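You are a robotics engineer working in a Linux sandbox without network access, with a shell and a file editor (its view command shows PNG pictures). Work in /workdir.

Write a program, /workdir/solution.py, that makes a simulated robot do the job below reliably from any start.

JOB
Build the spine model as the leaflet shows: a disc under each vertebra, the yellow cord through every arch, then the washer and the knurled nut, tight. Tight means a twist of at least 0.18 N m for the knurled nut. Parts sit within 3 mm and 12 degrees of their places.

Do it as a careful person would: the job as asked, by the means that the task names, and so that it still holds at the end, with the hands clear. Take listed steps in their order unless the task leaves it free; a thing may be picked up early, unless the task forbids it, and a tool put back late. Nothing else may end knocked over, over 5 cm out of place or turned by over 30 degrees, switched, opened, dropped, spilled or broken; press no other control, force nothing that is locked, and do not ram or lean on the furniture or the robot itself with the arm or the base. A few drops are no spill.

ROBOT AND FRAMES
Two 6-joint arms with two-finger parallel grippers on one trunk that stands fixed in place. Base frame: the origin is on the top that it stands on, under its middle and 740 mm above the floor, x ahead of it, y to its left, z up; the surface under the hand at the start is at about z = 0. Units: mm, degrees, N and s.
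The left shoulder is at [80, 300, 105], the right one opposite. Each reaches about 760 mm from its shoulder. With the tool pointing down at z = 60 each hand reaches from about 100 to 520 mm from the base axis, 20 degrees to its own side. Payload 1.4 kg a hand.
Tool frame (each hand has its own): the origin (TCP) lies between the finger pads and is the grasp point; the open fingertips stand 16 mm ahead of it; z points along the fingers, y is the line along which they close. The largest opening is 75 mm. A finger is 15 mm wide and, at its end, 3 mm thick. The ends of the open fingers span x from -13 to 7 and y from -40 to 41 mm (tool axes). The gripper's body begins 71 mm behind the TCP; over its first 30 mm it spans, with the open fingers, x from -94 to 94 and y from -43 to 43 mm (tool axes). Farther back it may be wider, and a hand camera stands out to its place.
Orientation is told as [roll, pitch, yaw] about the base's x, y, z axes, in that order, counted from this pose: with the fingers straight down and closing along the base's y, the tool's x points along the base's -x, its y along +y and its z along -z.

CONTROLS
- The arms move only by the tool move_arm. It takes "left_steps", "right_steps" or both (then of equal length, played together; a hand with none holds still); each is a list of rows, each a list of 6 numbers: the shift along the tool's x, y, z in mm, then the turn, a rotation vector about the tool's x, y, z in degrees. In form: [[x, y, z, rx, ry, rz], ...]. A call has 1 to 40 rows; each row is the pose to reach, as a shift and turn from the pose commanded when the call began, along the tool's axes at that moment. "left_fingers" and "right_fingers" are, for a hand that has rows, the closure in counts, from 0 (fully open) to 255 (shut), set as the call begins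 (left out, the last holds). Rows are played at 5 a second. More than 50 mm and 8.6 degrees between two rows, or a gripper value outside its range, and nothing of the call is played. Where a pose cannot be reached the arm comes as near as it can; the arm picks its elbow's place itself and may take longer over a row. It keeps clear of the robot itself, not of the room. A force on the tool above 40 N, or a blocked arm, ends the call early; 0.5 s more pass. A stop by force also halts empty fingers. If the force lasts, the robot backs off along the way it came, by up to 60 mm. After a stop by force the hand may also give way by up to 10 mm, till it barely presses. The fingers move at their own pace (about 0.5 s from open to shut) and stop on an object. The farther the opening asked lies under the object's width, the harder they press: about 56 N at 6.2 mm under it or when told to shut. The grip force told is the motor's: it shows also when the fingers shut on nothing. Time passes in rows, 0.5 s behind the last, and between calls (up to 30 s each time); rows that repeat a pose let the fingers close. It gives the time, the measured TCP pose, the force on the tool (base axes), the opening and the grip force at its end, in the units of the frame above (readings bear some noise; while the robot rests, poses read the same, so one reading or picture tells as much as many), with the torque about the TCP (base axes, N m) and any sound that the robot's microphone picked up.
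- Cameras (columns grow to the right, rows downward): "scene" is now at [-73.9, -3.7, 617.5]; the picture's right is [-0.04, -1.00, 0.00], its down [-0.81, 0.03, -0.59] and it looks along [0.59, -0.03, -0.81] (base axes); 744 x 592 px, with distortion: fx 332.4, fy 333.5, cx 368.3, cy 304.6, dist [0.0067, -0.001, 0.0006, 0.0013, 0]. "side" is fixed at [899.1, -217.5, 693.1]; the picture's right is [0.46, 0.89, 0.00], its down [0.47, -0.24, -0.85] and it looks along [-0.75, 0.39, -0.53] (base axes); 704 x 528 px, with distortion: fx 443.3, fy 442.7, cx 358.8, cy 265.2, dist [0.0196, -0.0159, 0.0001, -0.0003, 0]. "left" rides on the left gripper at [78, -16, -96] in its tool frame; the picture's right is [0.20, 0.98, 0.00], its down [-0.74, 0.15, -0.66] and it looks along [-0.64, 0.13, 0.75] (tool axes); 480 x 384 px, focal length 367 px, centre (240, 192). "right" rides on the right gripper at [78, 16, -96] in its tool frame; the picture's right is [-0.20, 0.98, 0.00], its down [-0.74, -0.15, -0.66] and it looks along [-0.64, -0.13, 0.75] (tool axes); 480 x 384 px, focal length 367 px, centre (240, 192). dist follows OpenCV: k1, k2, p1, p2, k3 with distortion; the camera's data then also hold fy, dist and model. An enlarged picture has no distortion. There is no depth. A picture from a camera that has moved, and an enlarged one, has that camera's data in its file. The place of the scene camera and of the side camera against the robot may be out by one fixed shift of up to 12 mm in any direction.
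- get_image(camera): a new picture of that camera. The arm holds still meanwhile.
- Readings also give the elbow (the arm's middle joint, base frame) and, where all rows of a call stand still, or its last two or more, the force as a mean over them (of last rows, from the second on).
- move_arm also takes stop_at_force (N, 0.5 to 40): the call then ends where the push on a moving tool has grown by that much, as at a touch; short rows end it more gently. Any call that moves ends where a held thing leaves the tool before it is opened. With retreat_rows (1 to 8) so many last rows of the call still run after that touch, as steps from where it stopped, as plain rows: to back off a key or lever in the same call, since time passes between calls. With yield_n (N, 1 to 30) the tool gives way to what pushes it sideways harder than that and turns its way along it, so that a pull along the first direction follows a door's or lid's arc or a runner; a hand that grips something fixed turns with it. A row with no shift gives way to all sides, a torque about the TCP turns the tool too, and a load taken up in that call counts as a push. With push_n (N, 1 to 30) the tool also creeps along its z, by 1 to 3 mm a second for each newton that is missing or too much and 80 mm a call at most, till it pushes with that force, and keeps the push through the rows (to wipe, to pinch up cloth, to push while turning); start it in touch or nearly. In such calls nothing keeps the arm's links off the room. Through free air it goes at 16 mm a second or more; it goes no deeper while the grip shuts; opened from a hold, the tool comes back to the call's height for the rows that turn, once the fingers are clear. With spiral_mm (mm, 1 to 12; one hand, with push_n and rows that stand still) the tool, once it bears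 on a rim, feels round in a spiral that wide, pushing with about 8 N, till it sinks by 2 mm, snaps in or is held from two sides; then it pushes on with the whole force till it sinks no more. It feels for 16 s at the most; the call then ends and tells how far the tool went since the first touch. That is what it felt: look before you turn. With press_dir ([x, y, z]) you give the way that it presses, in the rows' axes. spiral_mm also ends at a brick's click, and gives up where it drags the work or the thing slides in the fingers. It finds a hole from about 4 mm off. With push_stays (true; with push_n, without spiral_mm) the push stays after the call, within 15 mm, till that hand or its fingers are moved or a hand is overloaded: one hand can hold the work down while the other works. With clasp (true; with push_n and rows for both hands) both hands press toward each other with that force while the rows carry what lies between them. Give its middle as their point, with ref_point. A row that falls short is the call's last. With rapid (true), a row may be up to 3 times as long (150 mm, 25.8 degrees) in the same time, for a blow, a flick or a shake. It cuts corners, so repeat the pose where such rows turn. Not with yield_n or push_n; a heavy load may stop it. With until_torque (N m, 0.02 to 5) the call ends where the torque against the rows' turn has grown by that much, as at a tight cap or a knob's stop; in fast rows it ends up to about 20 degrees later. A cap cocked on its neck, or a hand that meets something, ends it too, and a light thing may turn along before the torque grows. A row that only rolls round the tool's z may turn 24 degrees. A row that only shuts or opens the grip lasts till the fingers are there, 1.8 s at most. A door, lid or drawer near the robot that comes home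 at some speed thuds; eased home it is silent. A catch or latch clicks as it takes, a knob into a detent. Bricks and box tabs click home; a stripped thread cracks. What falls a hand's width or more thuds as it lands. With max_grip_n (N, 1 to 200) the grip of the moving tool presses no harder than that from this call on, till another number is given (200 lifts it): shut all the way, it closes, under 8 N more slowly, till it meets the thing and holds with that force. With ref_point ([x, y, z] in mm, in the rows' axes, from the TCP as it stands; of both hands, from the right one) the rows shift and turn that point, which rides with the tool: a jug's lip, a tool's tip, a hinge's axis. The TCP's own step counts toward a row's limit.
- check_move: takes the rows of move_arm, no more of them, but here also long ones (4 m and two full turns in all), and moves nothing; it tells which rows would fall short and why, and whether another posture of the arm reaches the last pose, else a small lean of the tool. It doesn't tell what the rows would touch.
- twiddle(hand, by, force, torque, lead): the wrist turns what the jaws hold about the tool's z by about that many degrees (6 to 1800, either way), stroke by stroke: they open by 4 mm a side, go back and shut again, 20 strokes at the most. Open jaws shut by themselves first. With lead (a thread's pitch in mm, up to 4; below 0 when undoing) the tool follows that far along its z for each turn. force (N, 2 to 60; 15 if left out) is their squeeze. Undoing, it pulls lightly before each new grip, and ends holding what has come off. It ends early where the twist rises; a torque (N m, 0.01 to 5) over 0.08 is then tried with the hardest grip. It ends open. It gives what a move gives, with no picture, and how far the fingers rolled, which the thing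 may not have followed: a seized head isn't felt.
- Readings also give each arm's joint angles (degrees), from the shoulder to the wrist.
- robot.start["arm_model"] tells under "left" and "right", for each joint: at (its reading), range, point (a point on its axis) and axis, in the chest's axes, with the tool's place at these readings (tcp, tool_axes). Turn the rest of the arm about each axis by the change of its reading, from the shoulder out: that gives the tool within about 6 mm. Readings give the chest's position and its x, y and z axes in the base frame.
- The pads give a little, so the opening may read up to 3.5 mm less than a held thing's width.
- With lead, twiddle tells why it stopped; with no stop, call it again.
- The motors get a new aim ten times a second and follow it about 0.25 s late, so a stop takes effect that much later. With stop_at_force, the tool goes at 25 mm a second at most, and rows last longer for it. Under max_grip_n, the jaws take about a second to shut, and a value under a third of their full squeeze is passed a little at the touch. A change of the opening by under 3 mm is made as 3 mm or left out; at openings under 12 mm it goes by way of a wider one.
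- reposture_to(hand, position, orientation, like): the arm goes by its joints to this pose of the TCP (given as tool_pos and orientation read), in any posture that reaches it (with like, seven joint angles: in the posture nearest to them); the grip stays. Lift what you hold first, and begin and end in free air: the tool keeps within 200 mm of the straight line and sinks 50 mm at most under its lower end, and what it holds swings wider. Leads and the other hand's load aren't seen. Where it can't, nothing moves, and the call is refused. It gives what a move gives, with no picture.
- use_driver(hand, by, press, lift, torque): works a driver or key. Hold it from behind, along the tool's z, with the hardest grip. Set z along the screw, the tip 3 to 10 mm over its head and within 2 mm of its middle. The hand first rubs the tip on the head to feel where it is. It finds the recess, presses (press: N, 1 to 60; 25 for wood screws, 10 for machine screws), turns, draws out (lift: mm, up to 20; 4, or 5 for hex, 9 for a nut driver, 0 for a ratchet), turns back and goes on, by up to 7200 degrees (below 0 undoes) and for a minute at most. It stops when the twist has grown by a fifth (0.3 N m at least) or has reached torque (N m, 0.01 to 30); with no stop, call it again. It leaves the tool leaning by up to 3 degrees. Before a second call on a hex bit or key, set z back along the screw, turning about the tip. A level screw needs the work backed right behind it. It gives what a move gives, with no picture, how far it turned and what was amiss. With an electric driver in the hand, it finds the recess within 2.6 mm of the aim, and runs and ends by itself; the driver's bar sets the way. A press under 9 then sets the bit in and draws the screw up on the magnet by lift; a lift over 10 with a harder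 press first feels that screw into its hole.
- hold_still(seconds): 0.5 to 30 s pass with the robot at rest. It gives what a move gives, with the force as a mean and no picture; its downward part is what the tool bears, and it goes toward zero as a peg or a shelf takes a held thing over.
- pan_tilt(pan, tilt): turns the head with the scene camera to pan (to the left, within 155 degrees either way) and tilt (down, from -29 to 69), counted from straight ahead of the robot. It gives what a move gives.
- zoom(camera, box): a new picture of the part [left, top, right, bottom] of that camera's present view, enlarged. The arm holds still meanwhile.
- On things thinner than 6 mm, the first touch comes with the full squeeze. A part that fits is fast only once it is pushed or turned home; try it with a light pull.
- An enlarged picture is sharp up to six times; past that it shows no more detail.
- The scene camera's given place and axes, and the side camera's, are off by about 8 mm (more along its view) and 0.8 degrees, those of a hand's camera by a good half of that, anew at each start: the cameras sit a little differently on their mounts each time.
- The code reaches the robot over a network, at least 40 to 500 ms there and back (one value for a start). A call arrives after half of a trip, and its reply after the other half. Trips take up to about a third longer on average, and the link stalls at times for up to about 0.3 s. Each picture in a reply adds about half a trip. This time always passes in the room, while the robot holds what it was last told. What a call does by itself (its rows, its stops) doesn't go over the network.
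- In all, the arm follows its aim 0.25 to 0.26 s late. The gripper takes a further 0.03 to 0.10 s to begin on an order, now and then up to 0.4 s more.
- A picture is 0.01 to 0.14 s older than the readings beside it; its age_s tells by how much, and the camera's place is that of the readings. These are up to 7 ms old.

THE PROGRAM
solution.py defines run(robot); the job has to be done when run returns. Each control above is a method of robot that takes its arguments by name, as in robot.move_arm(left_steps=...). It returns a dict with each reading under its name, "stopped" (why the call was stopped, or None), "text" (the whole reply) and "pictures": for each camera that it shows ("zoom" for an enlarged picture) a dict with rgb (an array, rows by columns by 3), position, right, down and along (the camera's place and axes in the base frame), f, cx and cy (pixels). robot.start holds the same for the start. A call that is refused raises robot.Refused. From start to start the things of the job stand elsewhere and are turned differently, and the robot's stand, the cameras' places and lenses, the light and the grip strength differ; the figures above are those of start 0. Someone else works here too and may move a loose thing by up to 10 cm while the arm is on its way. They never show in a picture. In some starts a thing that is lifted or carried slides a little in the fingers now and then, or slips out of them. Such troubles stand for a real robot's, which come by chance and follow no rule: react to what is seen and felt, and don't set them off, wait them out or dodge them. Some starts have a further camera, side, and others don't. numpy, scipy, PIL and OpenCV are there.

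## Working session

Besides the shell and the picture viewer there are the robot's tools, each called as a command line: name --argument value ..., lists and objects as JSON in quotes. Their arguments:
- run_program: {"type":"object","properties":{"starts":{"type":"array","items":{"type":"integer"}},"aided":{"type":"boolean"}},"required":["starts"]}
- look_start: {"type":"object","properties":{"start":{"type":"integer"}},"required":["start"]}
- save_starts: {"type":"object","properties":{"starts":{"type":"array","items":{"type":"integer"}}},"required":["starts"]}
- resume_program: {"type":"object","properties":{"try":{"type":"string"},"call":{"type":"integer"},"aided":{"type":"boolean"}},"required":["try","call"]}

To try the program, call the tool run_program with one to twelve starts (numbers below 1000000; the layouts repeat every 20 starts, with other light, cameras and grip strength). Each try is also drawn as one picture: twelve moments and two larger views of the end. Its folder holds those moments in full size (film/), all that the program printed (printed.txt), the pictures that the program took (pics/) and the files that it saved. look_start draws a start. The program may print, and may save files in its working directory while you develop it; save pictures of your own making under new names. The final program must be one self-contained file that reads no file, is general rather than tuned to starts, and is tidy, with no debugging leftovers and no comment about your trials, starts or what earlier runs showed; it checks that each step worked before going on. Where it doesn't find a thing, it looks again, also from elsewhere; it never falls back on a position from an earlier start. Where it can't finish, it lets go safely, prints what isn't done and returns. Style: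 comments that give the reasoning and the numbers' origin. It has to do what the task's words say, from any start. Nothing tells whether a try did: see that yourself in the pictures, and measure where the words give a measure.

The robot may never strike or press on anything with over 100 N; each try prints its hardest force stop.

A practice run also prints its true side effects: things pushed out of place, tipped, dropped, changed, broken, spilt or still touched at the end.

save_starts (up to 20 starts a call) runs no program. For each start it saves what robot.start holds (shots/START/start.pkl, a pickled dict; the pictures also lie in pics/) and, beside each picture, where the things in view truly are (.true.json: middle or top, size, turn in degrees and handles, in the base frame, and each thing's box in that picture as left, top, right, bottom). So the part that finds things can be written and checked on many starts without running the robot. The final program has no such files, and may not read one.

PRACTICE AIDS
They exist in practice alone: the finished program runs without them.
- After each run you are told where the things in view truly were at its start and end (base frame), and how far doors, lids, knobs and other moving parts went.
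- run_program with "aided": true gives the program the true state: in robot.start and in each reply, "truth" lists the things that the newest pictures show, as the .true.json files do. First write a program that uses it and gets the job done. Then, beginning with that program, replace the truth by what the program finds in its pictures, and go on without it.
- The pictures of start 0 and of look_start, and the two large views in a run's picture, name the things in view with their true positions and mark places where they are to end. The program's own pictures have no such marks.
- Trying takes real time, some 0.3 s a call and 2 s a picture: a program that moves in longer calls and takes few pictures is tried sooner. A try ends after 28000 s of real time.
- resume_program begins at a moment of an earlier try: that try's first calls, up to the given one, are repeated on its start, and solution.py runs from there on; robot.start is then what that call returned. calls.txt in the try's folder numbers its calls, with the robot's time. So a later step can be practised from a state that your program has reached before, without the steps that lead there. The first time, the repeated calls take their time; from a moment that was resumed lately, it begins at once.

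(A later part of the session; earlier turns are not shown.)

View /tmp/a.png

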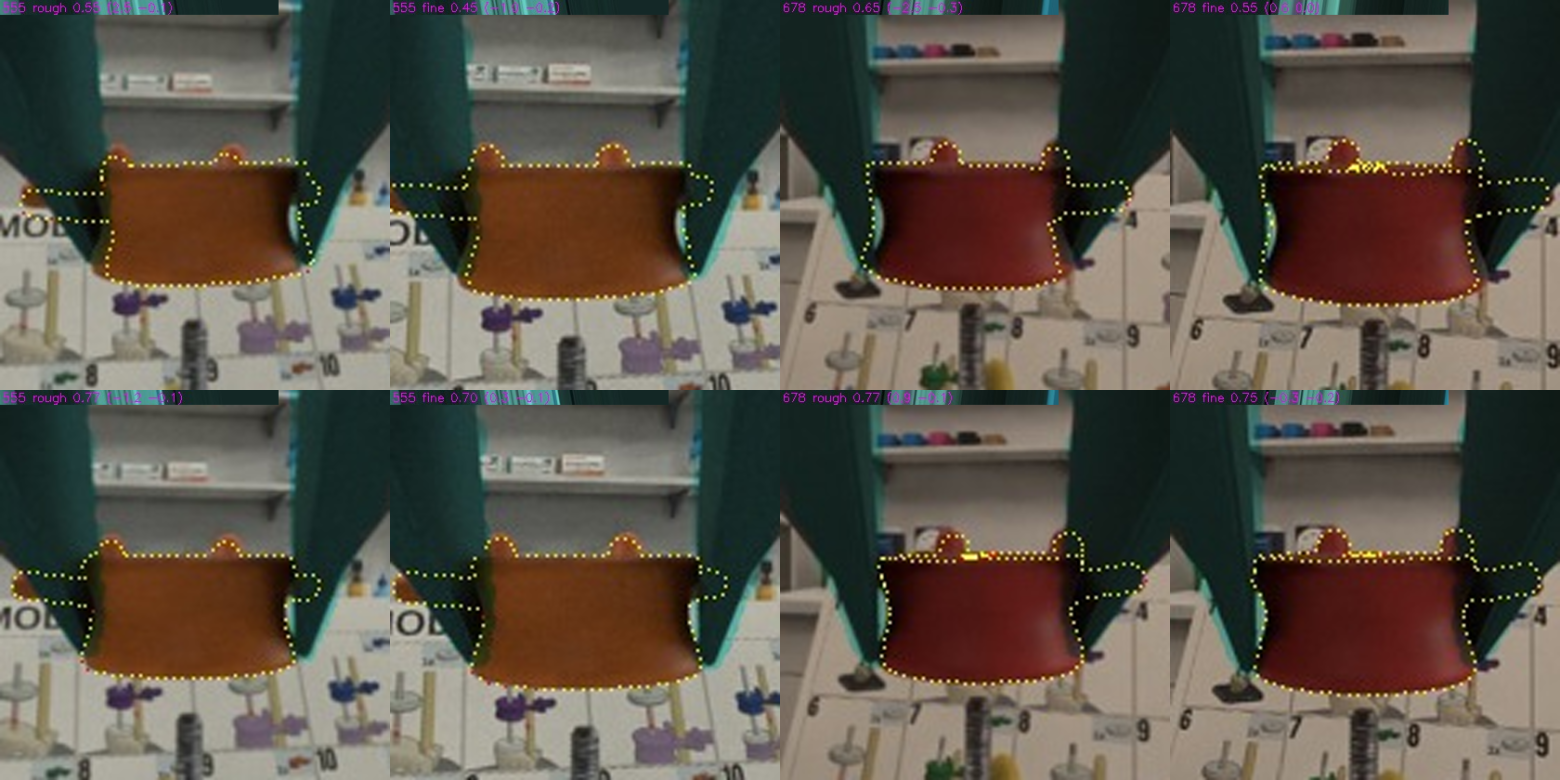

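```bash
cd /workdir && wc -l src/*.py && cat src/10_head.py src/20_arm.py
```

```text
    90 src/10_head.py
   252 src/20_arm.py
   130 src/30_parts.py
   123 src/40_space.py
   511 src/50_vision.py
    58 src/60_calibration.py
   284 src/70_bench.py
   178 src/80_hands.py
   291 src/90_job.py
   162 src/92_nut.py
    67 src/95_run.py
  2146 total
"""Build the spine model: discs and vertebrae onto the rod, then washer and nut.

Units are mm, degrees, N and N m; poses are 4 x 4 matrices in the base frame.
"""
from contextlib import suppress
from functools import cached_property

import cv2
import numpy as np
from scipy import ndimage
from scipy.optimize import least_squares
from scipy.spatial import cKDTree
from scipy.spatial.distance import cdist
from scipy.spatial.transform import Rotation

UP = np.array([0.0, 0.0, 1.0])


class Trouble(Exception):
    """A step did not work out; the caller may look again and retry."""


# ---------------------------------------------------------------- geometry

def unit(v):
    return v / np.maximum(np.linalg.norm(v, axis=-1, keepdims=True), 1e-9)


def wrap(angle):
    return (angle + 180.0) % 360.0 - 180.0


def level(azimuth):
    """The horizontal unit vector with this azimuth."""
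    a = np.radians(azimuth)
    return np.stack([np.cos(a), np.sin(a), 0 * a], axis=-1)


def bearing(v):
    return np.degrees(np.arctan2(v[1], v[0]))


def rigid(shift=(0, 0, 0), turn=(0, 0, 0)):
    """The pose with this shift and rotation vector."""
    pose = np.eye(4)
    pose[:3, :3] = Rotation.from_rotvec(turn, degrees=True).as_matrix()
    pose[:3, 3] = shift
    return pose


def turn_of(pose):
    return Rotation.from_matrix(pose[..., :3, :3]).as_rotvec(degrees=True)


def apply(pose, points):
    return np.asarray(points, float) @ pose[:3, :3].T + pose[:3, 3]


def moved(pose, shift):
    return rigid(shift) @ pose


def turned(pose, turn, centre):
    """The pose after a turn about a point, both given in the base frame."""
    return rigid(centre, turn) @ rigid(-np.asarray(centre)) @ pose


def tool_pose(position, roll_pitch_yaw):
    pose = rigid(position)
    pose[:3, :3] = Rotation.from_euler('xyz', roll_pitch_yaw, degrees=True).as_matrix() * [-1, 1, -1]
    return pose


def hand_pose(position, tilt, azimuth):
    """Jaws closing level; the fingers lean from straight down toward the azimuth."""
    return tool_pose(position, [0, -tilt, azimuth])


def heading(pose):
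    """The azimuth of a hand's pose."""
    return wrap(bearing(pose[:3, 1]) - 90)


def between(start, end, count):
    """Poses on the straight way from start to end, both included."""
    turn = turn_of(end @ np.linalg.inv(start))
    shift = end[:3, 3] - start[:3, 3]
    return np.array([moved(turned(start, s * turn, start[:3, 3]), s * shift)
                     for s in np.linspace(0, 1, count)])


# -------------------------------------------------------------------- arms

JOINTS = [0, 1, 3, 4, 5, 6]     # the third of the seven listed joints is a dummy
# Friction leaves a motor this far behind its aim, and a link is a further PLAY behind
# its motor (degrees; measured by reversing each joint and watching with the hand camera).
LAG = np.array([0.2, 0.4, 0.4, 0.7, 0.5, 0.4])
PLAY = np.array([0.15, 0.0, 0.0, 0.05, 0.13, 0.1])
# N m for each radian that a motor is kept from its aim (from the force read while pressing).
STIFFNESS = np.array([80.0, 80.0, 80.0, 10.0, 10.0, 10.0])


class Link:
    """The connection to the robot; it keeps the newest readings."""

    def __init__(self, robot):
        self.robot = robot
        self.reply = robot.start

    def call(self, control, **arguments):
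        try:
            reply = getattr(self.robot, control)(**arguments)
        except self.robot.Refused as refusal:
            raise Trouble(f'{control} was refused: {refusal}') from None
        self.reply = {**self.reply, 'stopped': None, **reply}
        return reply


class Arm:
    """Kinematics and motion of one arm, in true joint angles.

    The true angles differ from the read ones by an offset that the calibration finds.
    Commands lead the wanted angles by the friction lag, so the soft arm keeps to its path.
    """

    def __init__(self, link, name):
        self.link, self.name = link, name
        self.side = 1 if name == 'left' else -1
        start = link.robot.start
        model = start['arm_model'][name]
        chest = rigid(start['chest position'])
        chest[:3, :3] = np.transpose(start['chest axes'])
        self.home = np.array(model['at'])[JOINTS]
        self.range = np.array(model['range'])[JOINTS]
        self.points = apply(chest, np.array(model['point'])[JOINTS])
        self.axes = unit(np.array(model['axis'])[JOINTS] @ chest[:3, :3].T)
        tool = rigid(model['tcp'])
        tool[:3, :3] = Rotation.from_matrix(np.transpose(model['tool_axes'])).as_matrix()
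        self.tool = chest @ tool
        self.twists = np.zeros((6, 4, 4))
        self.twists[:, :3, :3] = np.cross(np.eye(3), self.axes[:, None])
        self.twists[:, :3, 3] = np.cross(self.points, self.axes)
        self.offset = np.zeros(6)       # true minus read angles
        self.bias = np.zeros(6)         # middle of the friction band
        self.lag = LAG.copy()           # half its width
        self.doubt = np.tile(np.diag([0.4, 0.2]) ** 2, (6, 1, 1))       # covariance of these two
        self.lean = np.zeros(6)         # where in that band each command stands, -1 to 1
        self.slack = np.zeros(6)        # how far each link trails its motor
        self.load = None                # the held part and its pose in the tool frame
        self.grip = None                # the tool's pose in that part's frame as it was planned
        self.read = self.motor_angles()
        self.command, self.aim = None, self.q

    def links(self, q):
        """How each link has moved from the model's posture; q may hold many postures."""
        turn = np.radians(q - self.home)[..., None, None]
        out = np.eye(4) + np.sin(turn) * self.twists + (1 - np.cos(turn)) * (self.twists @ self.twists)
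        for j in range(1, 6):
            out[..., j, :, :] = out[..., j - 1, :, :] @ out[..., j, :, :]
        return out

    def fk(self, q):
        return self.links(q)[..., 5, :, :] @ self.tool

    def rates(self, links):
        """The TCP's shift and the tool's turn for a radian of each joint."""
        axes = np.einsum('njab,jb->nja', links[..., :3, :3], self.axes)
        points = np.einsum('njab,jb->nja', links[..., :3, :3], self.points) + links[..., :3, 3]
        return np.cross(axes, (links[:, 5] @ self.tool)[:, None, :3, 3] - points), axes

    def toward(self, q, goal, damping):
        """A damped least-squares step from postures toward poses, and by how much they miss these."""
        links = self.links(q)
        now = links[:, 5] @ self.tool
        # A radian counts like 200 mm, about the length of the hand.
        miss = np.c_[goal[:, :3, 3] - now[:, :3, 3], 200 * np.radians(turn_of(goal @ np.linalg.inv(now)))]
        shifts, axes = self.rates(links)
        rates = np.concatenate([shifts, 200 * axes], axis=2)
        step = np.linalg.solve(rates @ rates.transpose(0, 2, 1) + damping ** 2 * np.eye(6), rates @ miss[..., None])
        return np.degrees(step[..., 0]), miss

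    def ik(self, poses, seed=None):
        """Postures for the poses, and how many degrees each stays inside the joint ranges."""
        goal = np.reshape(poses, (-1, 4, 4))
        q = np.tile(self.home if seed is None else seed, (len(goal), 1))
        if seed is None:
            away = (goal[:, :3, 3] - 150 * goal[:, :3, 2] - self.points[0]).T
            q[:, 0] = bearing(away) * np.sign(self.axes[0, 2])
            q[:, 5] = wrap(bearing(away) - bearing(goal[:, :3, 1].T) + 90) * np.sign(-self.axes[5, 2])
        for _ in range(40):
            step, miss = self.toward(q, goal, 5)
            if np.abs(miss).max() < 0.005:
                break
            q += step * np.minimum(1, 20 / (np.abs(step).max(axis=1, keepdims=True) + 1e-9))
        room = np.where(np.abs(miss).max(axis=1) < 0.3, self.room(q), -99.0)
        return (q, room) if np.ndim(poses) == 3 else (q[0], room[0])

    def room(self, q):
        """Degrees left to the nearest joint limit, for the true and for the read angles."""
        low = self.range[:, 0] + np.maximum(self.offset, 0)
        high = self.range[:, 1] + np.minimum(self.offset, 0)
        return np.minimum(q - low, high - q).min(axis=-1)

    def reading(self, what):
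        return self.link.reply[f'{self.name}_{what}']

    def motor_angles(self):
        """The joints' readings (good to 1 mrad), bettered by that of the tool's pose (good to 0.1 mm)."""
        angles = np.array(self.reading('joint angles'))[JOINTS]
        pose = tool_pose(self.reading('tool_pos'), self.reading('orientation'))
        return angles + self.toward(angles[None], pose[None], 100)[0][0]

    @property
    def q(self):
        return self.read - self.slack + self.offset

    @property
    def pose(self):
        return self.fk(self.q)

    @property
    def width(self):
        return self.reading('width')

    def update(self):
        read = self.motor_angles()
        self.slack = np.clip(self.slack + read - self.read, -PLAY, PLAY)
        self.read = read

    def resync(self):
        """Make the commanded pose known again, which a cut-short call leaves open."""
        self.update()
        here = self.fk(self.read)
        angles = Rotation.from_matrix(here[:3, :3] * [-1, 1, -1]).as_euler('xyz', degrees=True)
        self.command = self.read.copy()
        try:
            self.link.call('reposture_to', hand=self.name, position=here[:3, 3].tolist(),
                           orientation=angles.tolist(), like=np.insert(self.read, 2, 0).tolist())
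        except Trouble:
            # Refused close to the other arm; then the command is still about one lag ahead.
            self.command += self.bias + self.lean * self.lag
        self.update()
        self.lean = np.clip((self.command - self.read - self.bias) / self.lag, -1, 1)
        self.aim = self.q

    def play(self, path, trim=True, **options):
        """Run through the postures, a row each.

        With trim, what is left of the error corrects later commands; it must be off
        whenever the hand may bear on something, or the push would keep growing.
        """
        if self.command is None:
            self.resync()
        commands, before = [], self.q
        for q in path:
            # A joint that turns back by 0.1 degree has its command cross the whole band.
            self.lean = np.clip(self.lean + (q - self.aim) / 0.05, -1, 1)
            self.aim = q
            commands.append(q - self.offset + self.bias + self.lean * (self.lag + PLAY))
        rows, last = [], self.command
        for command in commands:
            step = np.linalg.inv(self.fk(last)) @ self.fk(command)
            parts = int(max(np.linalg.norm(step[:3, 3]) / 48, np.linalg.norm(turn_of(step)) / 8.2)) + 1
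            rows.extend(np.linspace(last, command, parts + 1)[1:])
            last = command
        # A row's turn is told from the call's start, so a call must stay well under 180 degrees.
        while rows:
            steps = np.linalg.inv(self.fk(self.command)) @ self.fk(np.array(rows[:40]))
            turns = turn_of(steps)
            count = np.argmax(np.r_[np.linalg.norm(turns, axis=1) > 150, True])
            steps = np.c_[steps[:, :3, 3], turns][:count]
            reply = self.link.call('move_arm', **{self.name + '_steps': steps.tolist()}, **options)
            self.command, rows = rows[count - 1], rows[count:]
            self.update()
            why = reply['stopped'] or next((key for key in reply if 'out of reach' in key), None)
            if why:
                self.resync()
                raise Trouble(f'the {self.name} arm stopped: {why}')
        # Bias and lag drift with the posture, by about 0.2 and 0.06 degree over 40 degrees.
        self.doubt += np.diag([0.2, 0.06]) ** 2 * (np.abs(self.q - before).max() + 1) / 40
        if trim:
            self.trim()

    def trim(self):
        """Share the error left on each joint between its bias and its lag (a Kalman step)."""
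        weights = np.c_[np.ones(6), self.lean] * (np.abs(self.lean) > 0.99)[:, None]
        spread = np.einsum('jab,jb->ja', self.doubt, weights)
        gain = spread / ((spread * weights).sum(axis=1, keepdims=True) + 0.03 ** 2)
        log('trim', self.name, self.q, self.lean, self.command - self.read, self.aim - self.q)
        change = gain * (self.aim - self.q)[:, None]
        # One odd reading must not spoil a lag; with the elbow nearly straight they are all odd.
        lag = np.clip(self.lag + np.clip(change[:, 1], -0.12, 0.12) * (self.q[2] > 50), 0.03, 1.4)
        self.bias = np.clip(self.bias + (change * weights).sum(axis=1) - self.lean * (lag - self.lag), -2.5, 2.5)
        self.lag = lag
        self.doubt -= gain[:, :, None] * spread[:, None, :]
        self.aim = self.q

    def follow(self, postures, speed=150.0, **options):
        """Go through the postures at about this many mm/s, easing in and out."""
        way = np.vstack([self.aim, postures])
        poses = self.fk(way)
        steps = np.linalg.inv(poses[:-1]) @ poses[1:]
        # A degree of the hand or of a joint takes as long as 5 or 3.5 mm of travel.
        length = np.max([np.linalg.norm(steps[:, :3, 3], axis=1), 5 * np.linalg.norm(turn_of(steps), axis=1),
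                         3.5 * np.abs(np.diff(way, axis=0)).max(axis=1)], axis=0)
        along = np.r_[0, np.cumsum(length + 1e-6)]
        count = int(along[-1] / (0.2 * speed)) + 1
        pace = np.convolve(np.ones(count), [1, 1, 1] if along[-1] > 10 else [1])
        at = along[-1] * np.cumsum(pace) / pace.sum()
        self.play(np.array([np.interp(at, along, joint) for joint in way.T]).T, **options)

    def line(self, goal):
        """Postures along the straight way to a pose."""
        postures, room = self.ik(between(self.fk(self.aim), goal, 9)[1:], self.aim)
        if room.min() < 0.5:
            raise Trouble(f'the {self.name} arm cannot reach along its way')
        return postures

    def slide(self, goal, speed=80.0, **options):
        self.follow(self.line(goal), speed, **options)

    def press(self, pose, force):
        """Bear straight down on what the tool meets in this pose; the soft joints act as springs."""
        q = self.line(pose)[-1]
        levers = self.rates(self.links(q[None]))[0][0, :, 2] / 1000
        self.follow([q, q - np.degrees(force * levers / STIFFNESS)], 25, trim=False)

    def fingers(self, counts, rows=3, **options):
        """Work the fingers while the arm holds its command."""
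        if self.command is None:
            self.resync()
        self.link.call('move_arm', **{self.name + '_steps': [[0] * 6] * rows,
                                      self.name + '_fingers': int(counts)}, **options)
        self.update()

    def open_to(self, width):
        self.fingers(counts_for(width))


def counts_for(width):
    """The crank makes the opening a curved function of the counts (read off the gripper)."""
    return int(np.interp(width, [0, 22, 37, 41, 51, 75], [255, 180, 130, 115, 80, 0]))
```

```bash
cd /workdir && cat src/30_parts.py src/40_space.py
```

```text
# ------------------------------------------------------------------ shapes

# Sizes were measured in enlarged pictures. A part's origin is the bottom of its hole;
# a vertebra's x axis points to its arch. The stand's origin is under the rod, on the
# mat, and its x axis points to the cord.
MAT_TOP, MAT_HALF = 10.0, np.array([150.0, 270.0])
ROD_RADIUS, ROD_TOP, SEAT = 3.0, 238.0, 62.0
THREAD_RADIUS, THREAD_START, PITCH = 2.7, 220.0, 1.0
NUT_RESTS = ROD_TOP - 11        # the nut slides this far down before its thread takes
CORD_RADIUS, CORD_TOP, CORD_BEHIND = 5.0, 216.0, 30.5
CORD_TIP = np.array([CORD_BEHIND, 0, CORD_TOP])
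BASE_HALF, BASE_TOP, BASE_BEHIND = 65.0, 12.0, 12.5


class Shape:
    """Upright elliptic drums (half axes, bottom, top), rods (ends, radius) and boxes."""

    def __init__(self, drums=(), rods=(), boxes=()):
        self.drums, self.boxes = drums, [np.array(box, float) for box in boxes]
        self.starts, self.ends, self.radii = (np.array([rod[k] for rod in rods], float) for k in range(3))
        corners = [[s * a, s * b, z] for a, b, *heights in drums for z in heights for s in (-1, 1)]
        corners += [end + s * r for *ends, r in zip(self.starts, self.ends, self.radii)
                    for end in ends for s in (-1, 1)]
        corners += [corner for box in self.boxes for corner in box]
        self.low, self.high = np.min(corners, axis=0), np.max(corners, axis=0)

    def distance(self, p):
        """Distance of points from the surface, below zero inside."""
        found = []
        for a, b, bottom, top in self.drums:
            radial = np.hypot(p[:, 0], p[:, 1]) * (1 - 1 / (np.hypot(p[:, 0] / a, p[:, 1] / b) + 1e-9))
            found.append(beyond(np.c_[radial, np.maximum(bottom - p[:, 2], p[:, 2] - top)]))
        for low, high in self.boxes:
            found.append(beyond(np.maximum(low - p, p - high)))
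        if len(self.radii):
            along = self.ends - self.starts
            apart = p[:, None] - self.starts
            share = np.clip((apart * along).sum(axis=2) / ((along ** 2).sum(axis=1) + 1e-9), 0, 1)
            found.append((np.linalg.norm(apart - share[..., None] * along, axis=2) - self.radii).min(axis=1))
        return np.min(found, axis=0)

    @cached_property
    def balls(self):
        """Balls (centre, radius) that stand for the shape where it is carried or hides something."""
        ring = level(np.arange(0, 360, 22.5))
        out = [[*spot, r] for start, end, r in zip(self.starts, self.ends, self.radii)
               for spot in np.linspace(start, end, int(np.linalg.norm(end - start) / (1.5 * r)) + 2)]
        for a, b, bottom, top in self.drums:
            r = min(a, (top - bottom) / 2)
            out += [[*(spot * [a - 2, b - 2, 0] + z * UP), 2] for z in (bottom + 2, top - 2) for spot in ring]
            out += [[*(spot * [a - r, b - r, 0] + (top - r) * UP), r] for spot in ring[::2]]
        return np.array(out)


def beyond(gaps):
    return np.linalg.norm(np.maximum(gaps, 0), axis=-1) + np.minimum(gaps.max(axis=-1), 0)


class Kind:
    """A sort of part. Its body is made of convex pieces, each a list of rings (inset, z)."""

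    def __init__(self, name, half_axes, pieces, tone, rods=(), hole=3.75, hue=None):
        self.name, self.half_axes, self.pieces = name, np.array(half_axes), pieces
        self.tone, self.hole, self.hue = np.array(tone, np.float32), hole, hue
        self.radius, self.height = half_axes[1], pieces[-1][-1][1]
        self.shape = Shape([(*(self.half_axes - min(rings)[0]), rings[0][1], rings[-1][1]) for rings in pieces], rods)


def hue_tone(hue):
    """Weights of the log colour channels under which this hue stands out."""
    return 0.8 * np.cos(np.radians(2 * hue - np.array([0, 120, 240])))


def vertebra(colour, half_width, wing, hue):
    rods = [((44, 0, 10), (67, 0, 7), 3.3), ((44, 0, 10), (67, 0, 13), 3.3)]
    for s in (-1, 1):
        joint = (28, 15.7 * s, 14)
        rods += [((12, 14 * s, 14), joint, 3.5), (joint, (44, 0, 10), 5), (joint, (34, wing * s, 16), 3.5),
                 (joint, (39.6, 15.8 * s, 24), 3.9), ((44, 4 * s, 10), (44, 9 * s, 7), 3.5)]
    body = [[(1, 0), (0, 1.5), (2.5, 11.5)], [(2.5, 11.5), (0, 21.5), (1, 23)]]
    return Kind(colour + ' vertebra', (18.3, half_width), body, hue_tone(hue), rods, hue=hue)


DISC = Kind('disc', (20.5, 20.5), [[(1.5, 0), (0.4, 2), (0, 4), (0.4, 6), (1.5, 8)]], (0.6, 0.2, 0.2))
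WASHER = Kind('washer', (13, 13), [[(0, 0), (0, 4)]], (0, 0, 0))
NUT = Kind('nut', (13.7, 13.7), [[(5.7, 0), (5.7, 4)], [(1, 4), (0, 5), (0, 14), (1, 15)]], (-0.33,) * 3, hole=3.3)
# From the bottom up, as the leaflet numbers them; the hue is OpenCV's, 0 to 180.
VERTEBRAE = [vertebra('purple', 24.5, 36.3, 138), vertebra('blue', 24.0, 38.3, 109),
             vertebra('green', 23.4, 41.1, 68), vertebra('orange', 22.6, 37.4, 11),
             vertebra('red', 21.7, 32.3, 0)]
ORDER = [kind for bone in VERTEBRAE for kind in (DISC, bone)] + [WASHER, NUT]

ROD = Shape(rods=[((0, 0, SEAT), (0, 0, ROD_TOP - 1), ROD_RADIUS)])
CORD = Shape(rods=[((CORD_BEHIND, 0, SEAT - 15), (CORD_BEHIND, 0, CORD_TOP - CORD_RADIUS), CORD_RADIUS)])
PEDESTAL = Shape(drums=[(24, 28, 0, SEAT)], rods=[((8, -33, 43), (8, 33, 43), 13)],
                 boxes=[[(BASE_BEHIND - BASE_HALF, -BASE_HALF, 0), (BASE_BEHIND + BASE_HALF, BASE_HALF, BASE_TOP)]])

# What stands round the job. The leaflet (A3, on two fins) and the equipment have their origins at
# the foot of the side that faces the mat; the cloth is in the mat's frame, the post in the robot's.
LEAFLET_LEAN = 30.0
LEAFLET = Shape(boxes=[[(-2, -210, 0), (6, 210, 305)], [(0, -160, 0), (130, 160, 230)]])
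EQUIPMENT = Shape(boxes=[[(-170, -400, -10), (420, -5, 100)]])
CLOTH = Shape(rods=[((190, 425, -10), (210, 425, -10), 120)])
POST = Shape(rods=[((0, 0, 0), (0, 0, 50), 55), ((0, 0, 50), (-60, 0, 600), 40)])


class Part:
    def __init__(self, kind, pose):
        self.kind, self.pose = kind, pose

    @property
    def place(self):
        return self.pose[:3, 3]

    @property
    def top(self):
        return apply(self.pose, self.kind.height * UP)

    def with_top(self, top):
        return Part(self.kind, moved(self.pose, top - self.top))

    @property
    def yaw(self):
        return bearing(self.pose[:3, 0])

    @property
    def slope(self):
        return np.degrees(np.arccos(min(1, self.pose[2, 2])))


# --------------------------------------------------------- keeping clear

# A finger in the tool frame, from pictures of one hand by the other: at each z its
# flared edge's x and its thickness. Its other edge runs straight, at FINGER_EDGE.
FINGER = [(16, -4, 3), (10, -9, 4.5), (5, -13, 5.5), (0, -17, 6.5), (-7, -23, 8), (-15, -31, 10),
          (-25, -42, 13), (-35, -54, 16), (-45, -68, 20), (-58, -91, 24)]
FINGER_EDGE = 7.0
LINK_BALLS = 11         # so many of an arm's balls, the last ones, lie behind the hand
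# The hull of its last 36 mm as its own camera shows it, from the inner corner at that edge.
FINGERTIP = np.array([(-1.3, 0, 0), (0, 0, -1.3), (0, 2.5, 0), (-11, 0, 0), (-11, 2.5, 0), (0, -0.5, -16),
                      (0, 5.5, -16), (0, -1, -36), (0, 8.9, -36), (-41, -1, -36)])


def hand_balls(side, width):
    """Balls (centre, radius) that fill the fingers, the gripper's body and its camera."""
    out = []
    for z, flare, thick in FINGER:
        r = thick / 2
        for x in np.linspace(flare + r, FINGER_EDGE - r, int((FINGER_EDGE - flare) / max(r * 1.3, 4)) + 1):
            out += [(x, s * (width / 2 + r), min(z, 16 - r), r) for s in (-1, 1)]
    out += [(-85, y, -69, 6) for y in range(-24, 25, 8)]
    out += [(x, y, -75, 12) for x in range(-72, 1, 14) for y in (-32, -16, 0, 16, 32)]
    out += [(-84, 0, -96, 15)] + [(-44, 0, z, 32) for z in (-110, -140, -170)]
    out += [(x, -side * (x + 14) * 0.18, -116, 7) for x in range(0, 75, 12)]
    return np.array(out + [(89, -side * 19, -110, 18)])


def arm_balls(arm, postures, width=None, load=None):
    """Centres (for each posture) and radii of the balls of hand and load, then of the links."""
    links = arm.links(postures)
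    hand = hand_balls(arm.side, arm.width if width is None else width)
    if load:
        held = load[0].kind.shape.balls
        hand = np.vstack([hand, np.c_[apply(load[1], held[:, :3]), held[:, 3]]])
    p = arm.points
    groups = [(5, apply(arm.tool, hand[:, :3]), hand[:, 3]),
              (3, np.array([p[3], p[4], p[4] + 25 * arm.axes[4]]), [48, 42, 42]),
              (2, np.linspace(p[2], p[3], 6)[:-1] + [0, 0, 30], [62, 45, 45, 45, 45]),
              (1, np.linspace(p[1], p[2], 5)[1:-1], [45] * 3)]
    centres = [balls @ links[:, j, :3, :3].transpose(0, 2, 1) + links[:, None, j, :3, 3] for j, balls, _ in groups]
    return np.concatenate(centres, axis=1), np.concatenate([radii for *_, radii in groups])


def clearance(arm, postures, things, width=None, load=None, floor=MAT_TOP):
    """For each posture, the least gap up to 40 mm to the things, each a (shape, pose) or the other arm."""
    centres, radii = arm_balls(arm, postures, width, load)
    gaps = np.minimum(centres[..., 2] - floor - radii, 40)
    for thing in things:
        if isinstance(thing, Arm):
            gaps[:, 0] = np.minimum(gaps[:, 0], arms_apart(arm, postures, thing, thing.q, width, load))
            continue
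        shape, pose = thing
        local = (centres - pose[:3, 3]) @ pose[:3, :3]
        near = np.maximum(shape.low - local, local - shape.high).max(axis=2) - radii < gaps
        if near.any():
            gaps[near] = np.minimum(gaps[near], shape.distance(local[near]) - np.broadcast_to(radii, near.shape)[near])
    # The robot's guard also keeps the hand off its own upper arm and off a box round either arm's base.
    elbow = arm.links(postures)[:, 1] @ np.r_[arm.points[2], 1]
    own = [np.linalg.norm(centres - arm.points[1] - s * (elbow[:, None, :3] - arm.points[1]), axis=2) - 55
           for s in (0, 0.2, 0.4, 0.6)]
    own += [beyond(np.abs(centres - arm.points[0] * [1, side, 0]) - [50, 112, 80]) for side in (-1, 1)]
    gaps[:, :-LINK_BALLS] = np.minimum(gaps, np.min(own, axis=0) - radii)[:, :-LINK_BALLS]
    return gaps.min(axis=1)


def arms_apart(arm, postures, other, at, width=None, load=None):
    """The gap to the other arm at a posture, both as it is and as the robot's guard reckons it from the motors."""
    gaps = []
    for as_read in (0, 1):
        mine, my_radii = arm_balls(arm, postures - as_read * arm.offset, width, load)
        theirs, their_radii = arm_balls(other, at[None] - as_read * other.offset, load=other.load)
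        theirs, their_radii = np.vstack([theirs[0], other.points[:2]]), np.r_[their_radii, 55, 55]
        apart = cdist(mine.reshape(-1, 3), theirs) - their_radii
        gaps.append((apart.min(axis=1).reshape(len(postures), -1) - my_radii).min(axis=1) - 5)
    return np.minimum(*gaps)


def dense(way, step=1.5):
    """The corners of a way in joint space, joined by postures this many degrees apart."""
    legs = [np.linspace(a, b, int(np.abs(b - a).max() / step) + 2)[1:] for a, b in zip(way[:-1], way[1:])]
    return np.vstack(legs)


def find_way(arm, goal, things, margin=14.0):
    """Postures from here to the goal that keep the margin, or what the two ends have of it."""
    ends = np.array([arm.q, goal])
    at_ends = clearance(arm, ends, things, load=arm.load)

    def free(a, b):
        way = dense([a, b])
        # The margin is asked in full from 12 degrees away from either end.
        away = np.abs(way[:, None] - ends).max(axis=2) / 12
        needed = np.minimum(margin, (at_ends - 1 + away * (margin - np.minimum(at_ends, 0))).min(axis=1))
        return all((clearance(arm, way[k::4], things, load=arm.load) >= needed[k::4]).all()
                   for k in range(min(4, len(way))))

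    if free(*ends):
        return dense(ends)
    # Two trees grow from the ends toward random postures, mostly near the direct way.
    random = np.random.default_rng(0)
    trees = [[[ends[0]]], [[ends[1]]]]
    for attempt in range(700):
        near = ends[0] + random.random() * (ends[1] - ends[0])
        target = near + random.normal(size=6) * (10 + attempt / 10) + [0, -10, 10, 0, 0, 0]
        if arm.room(target) < 3 or clearance(arm, target[None], things, load=arm.load)[0] < margin:
            continue
        reached = []
        for tree in trees:
            branch = min(tree, key=lambda b: np.abs(b[-1] - target).max())
            for start in (tree[0], branch)[:1 + (branch is not tree[0])]:
                if free(start[-1], target):
                    tree.append(start + [target])
                    reached.append(tree[-1])
                    break
        if len(reached) == 2:
            way = reached[0] + reached[1][-2::-1]
            for k in range(len(way) - 2, 0, -1):
                if free(way[k - 1], way[k + 1]):
                    del way[k]
            return dense(way)
    raise Trouble(f'the {arm.name} arm finds no free way')
```

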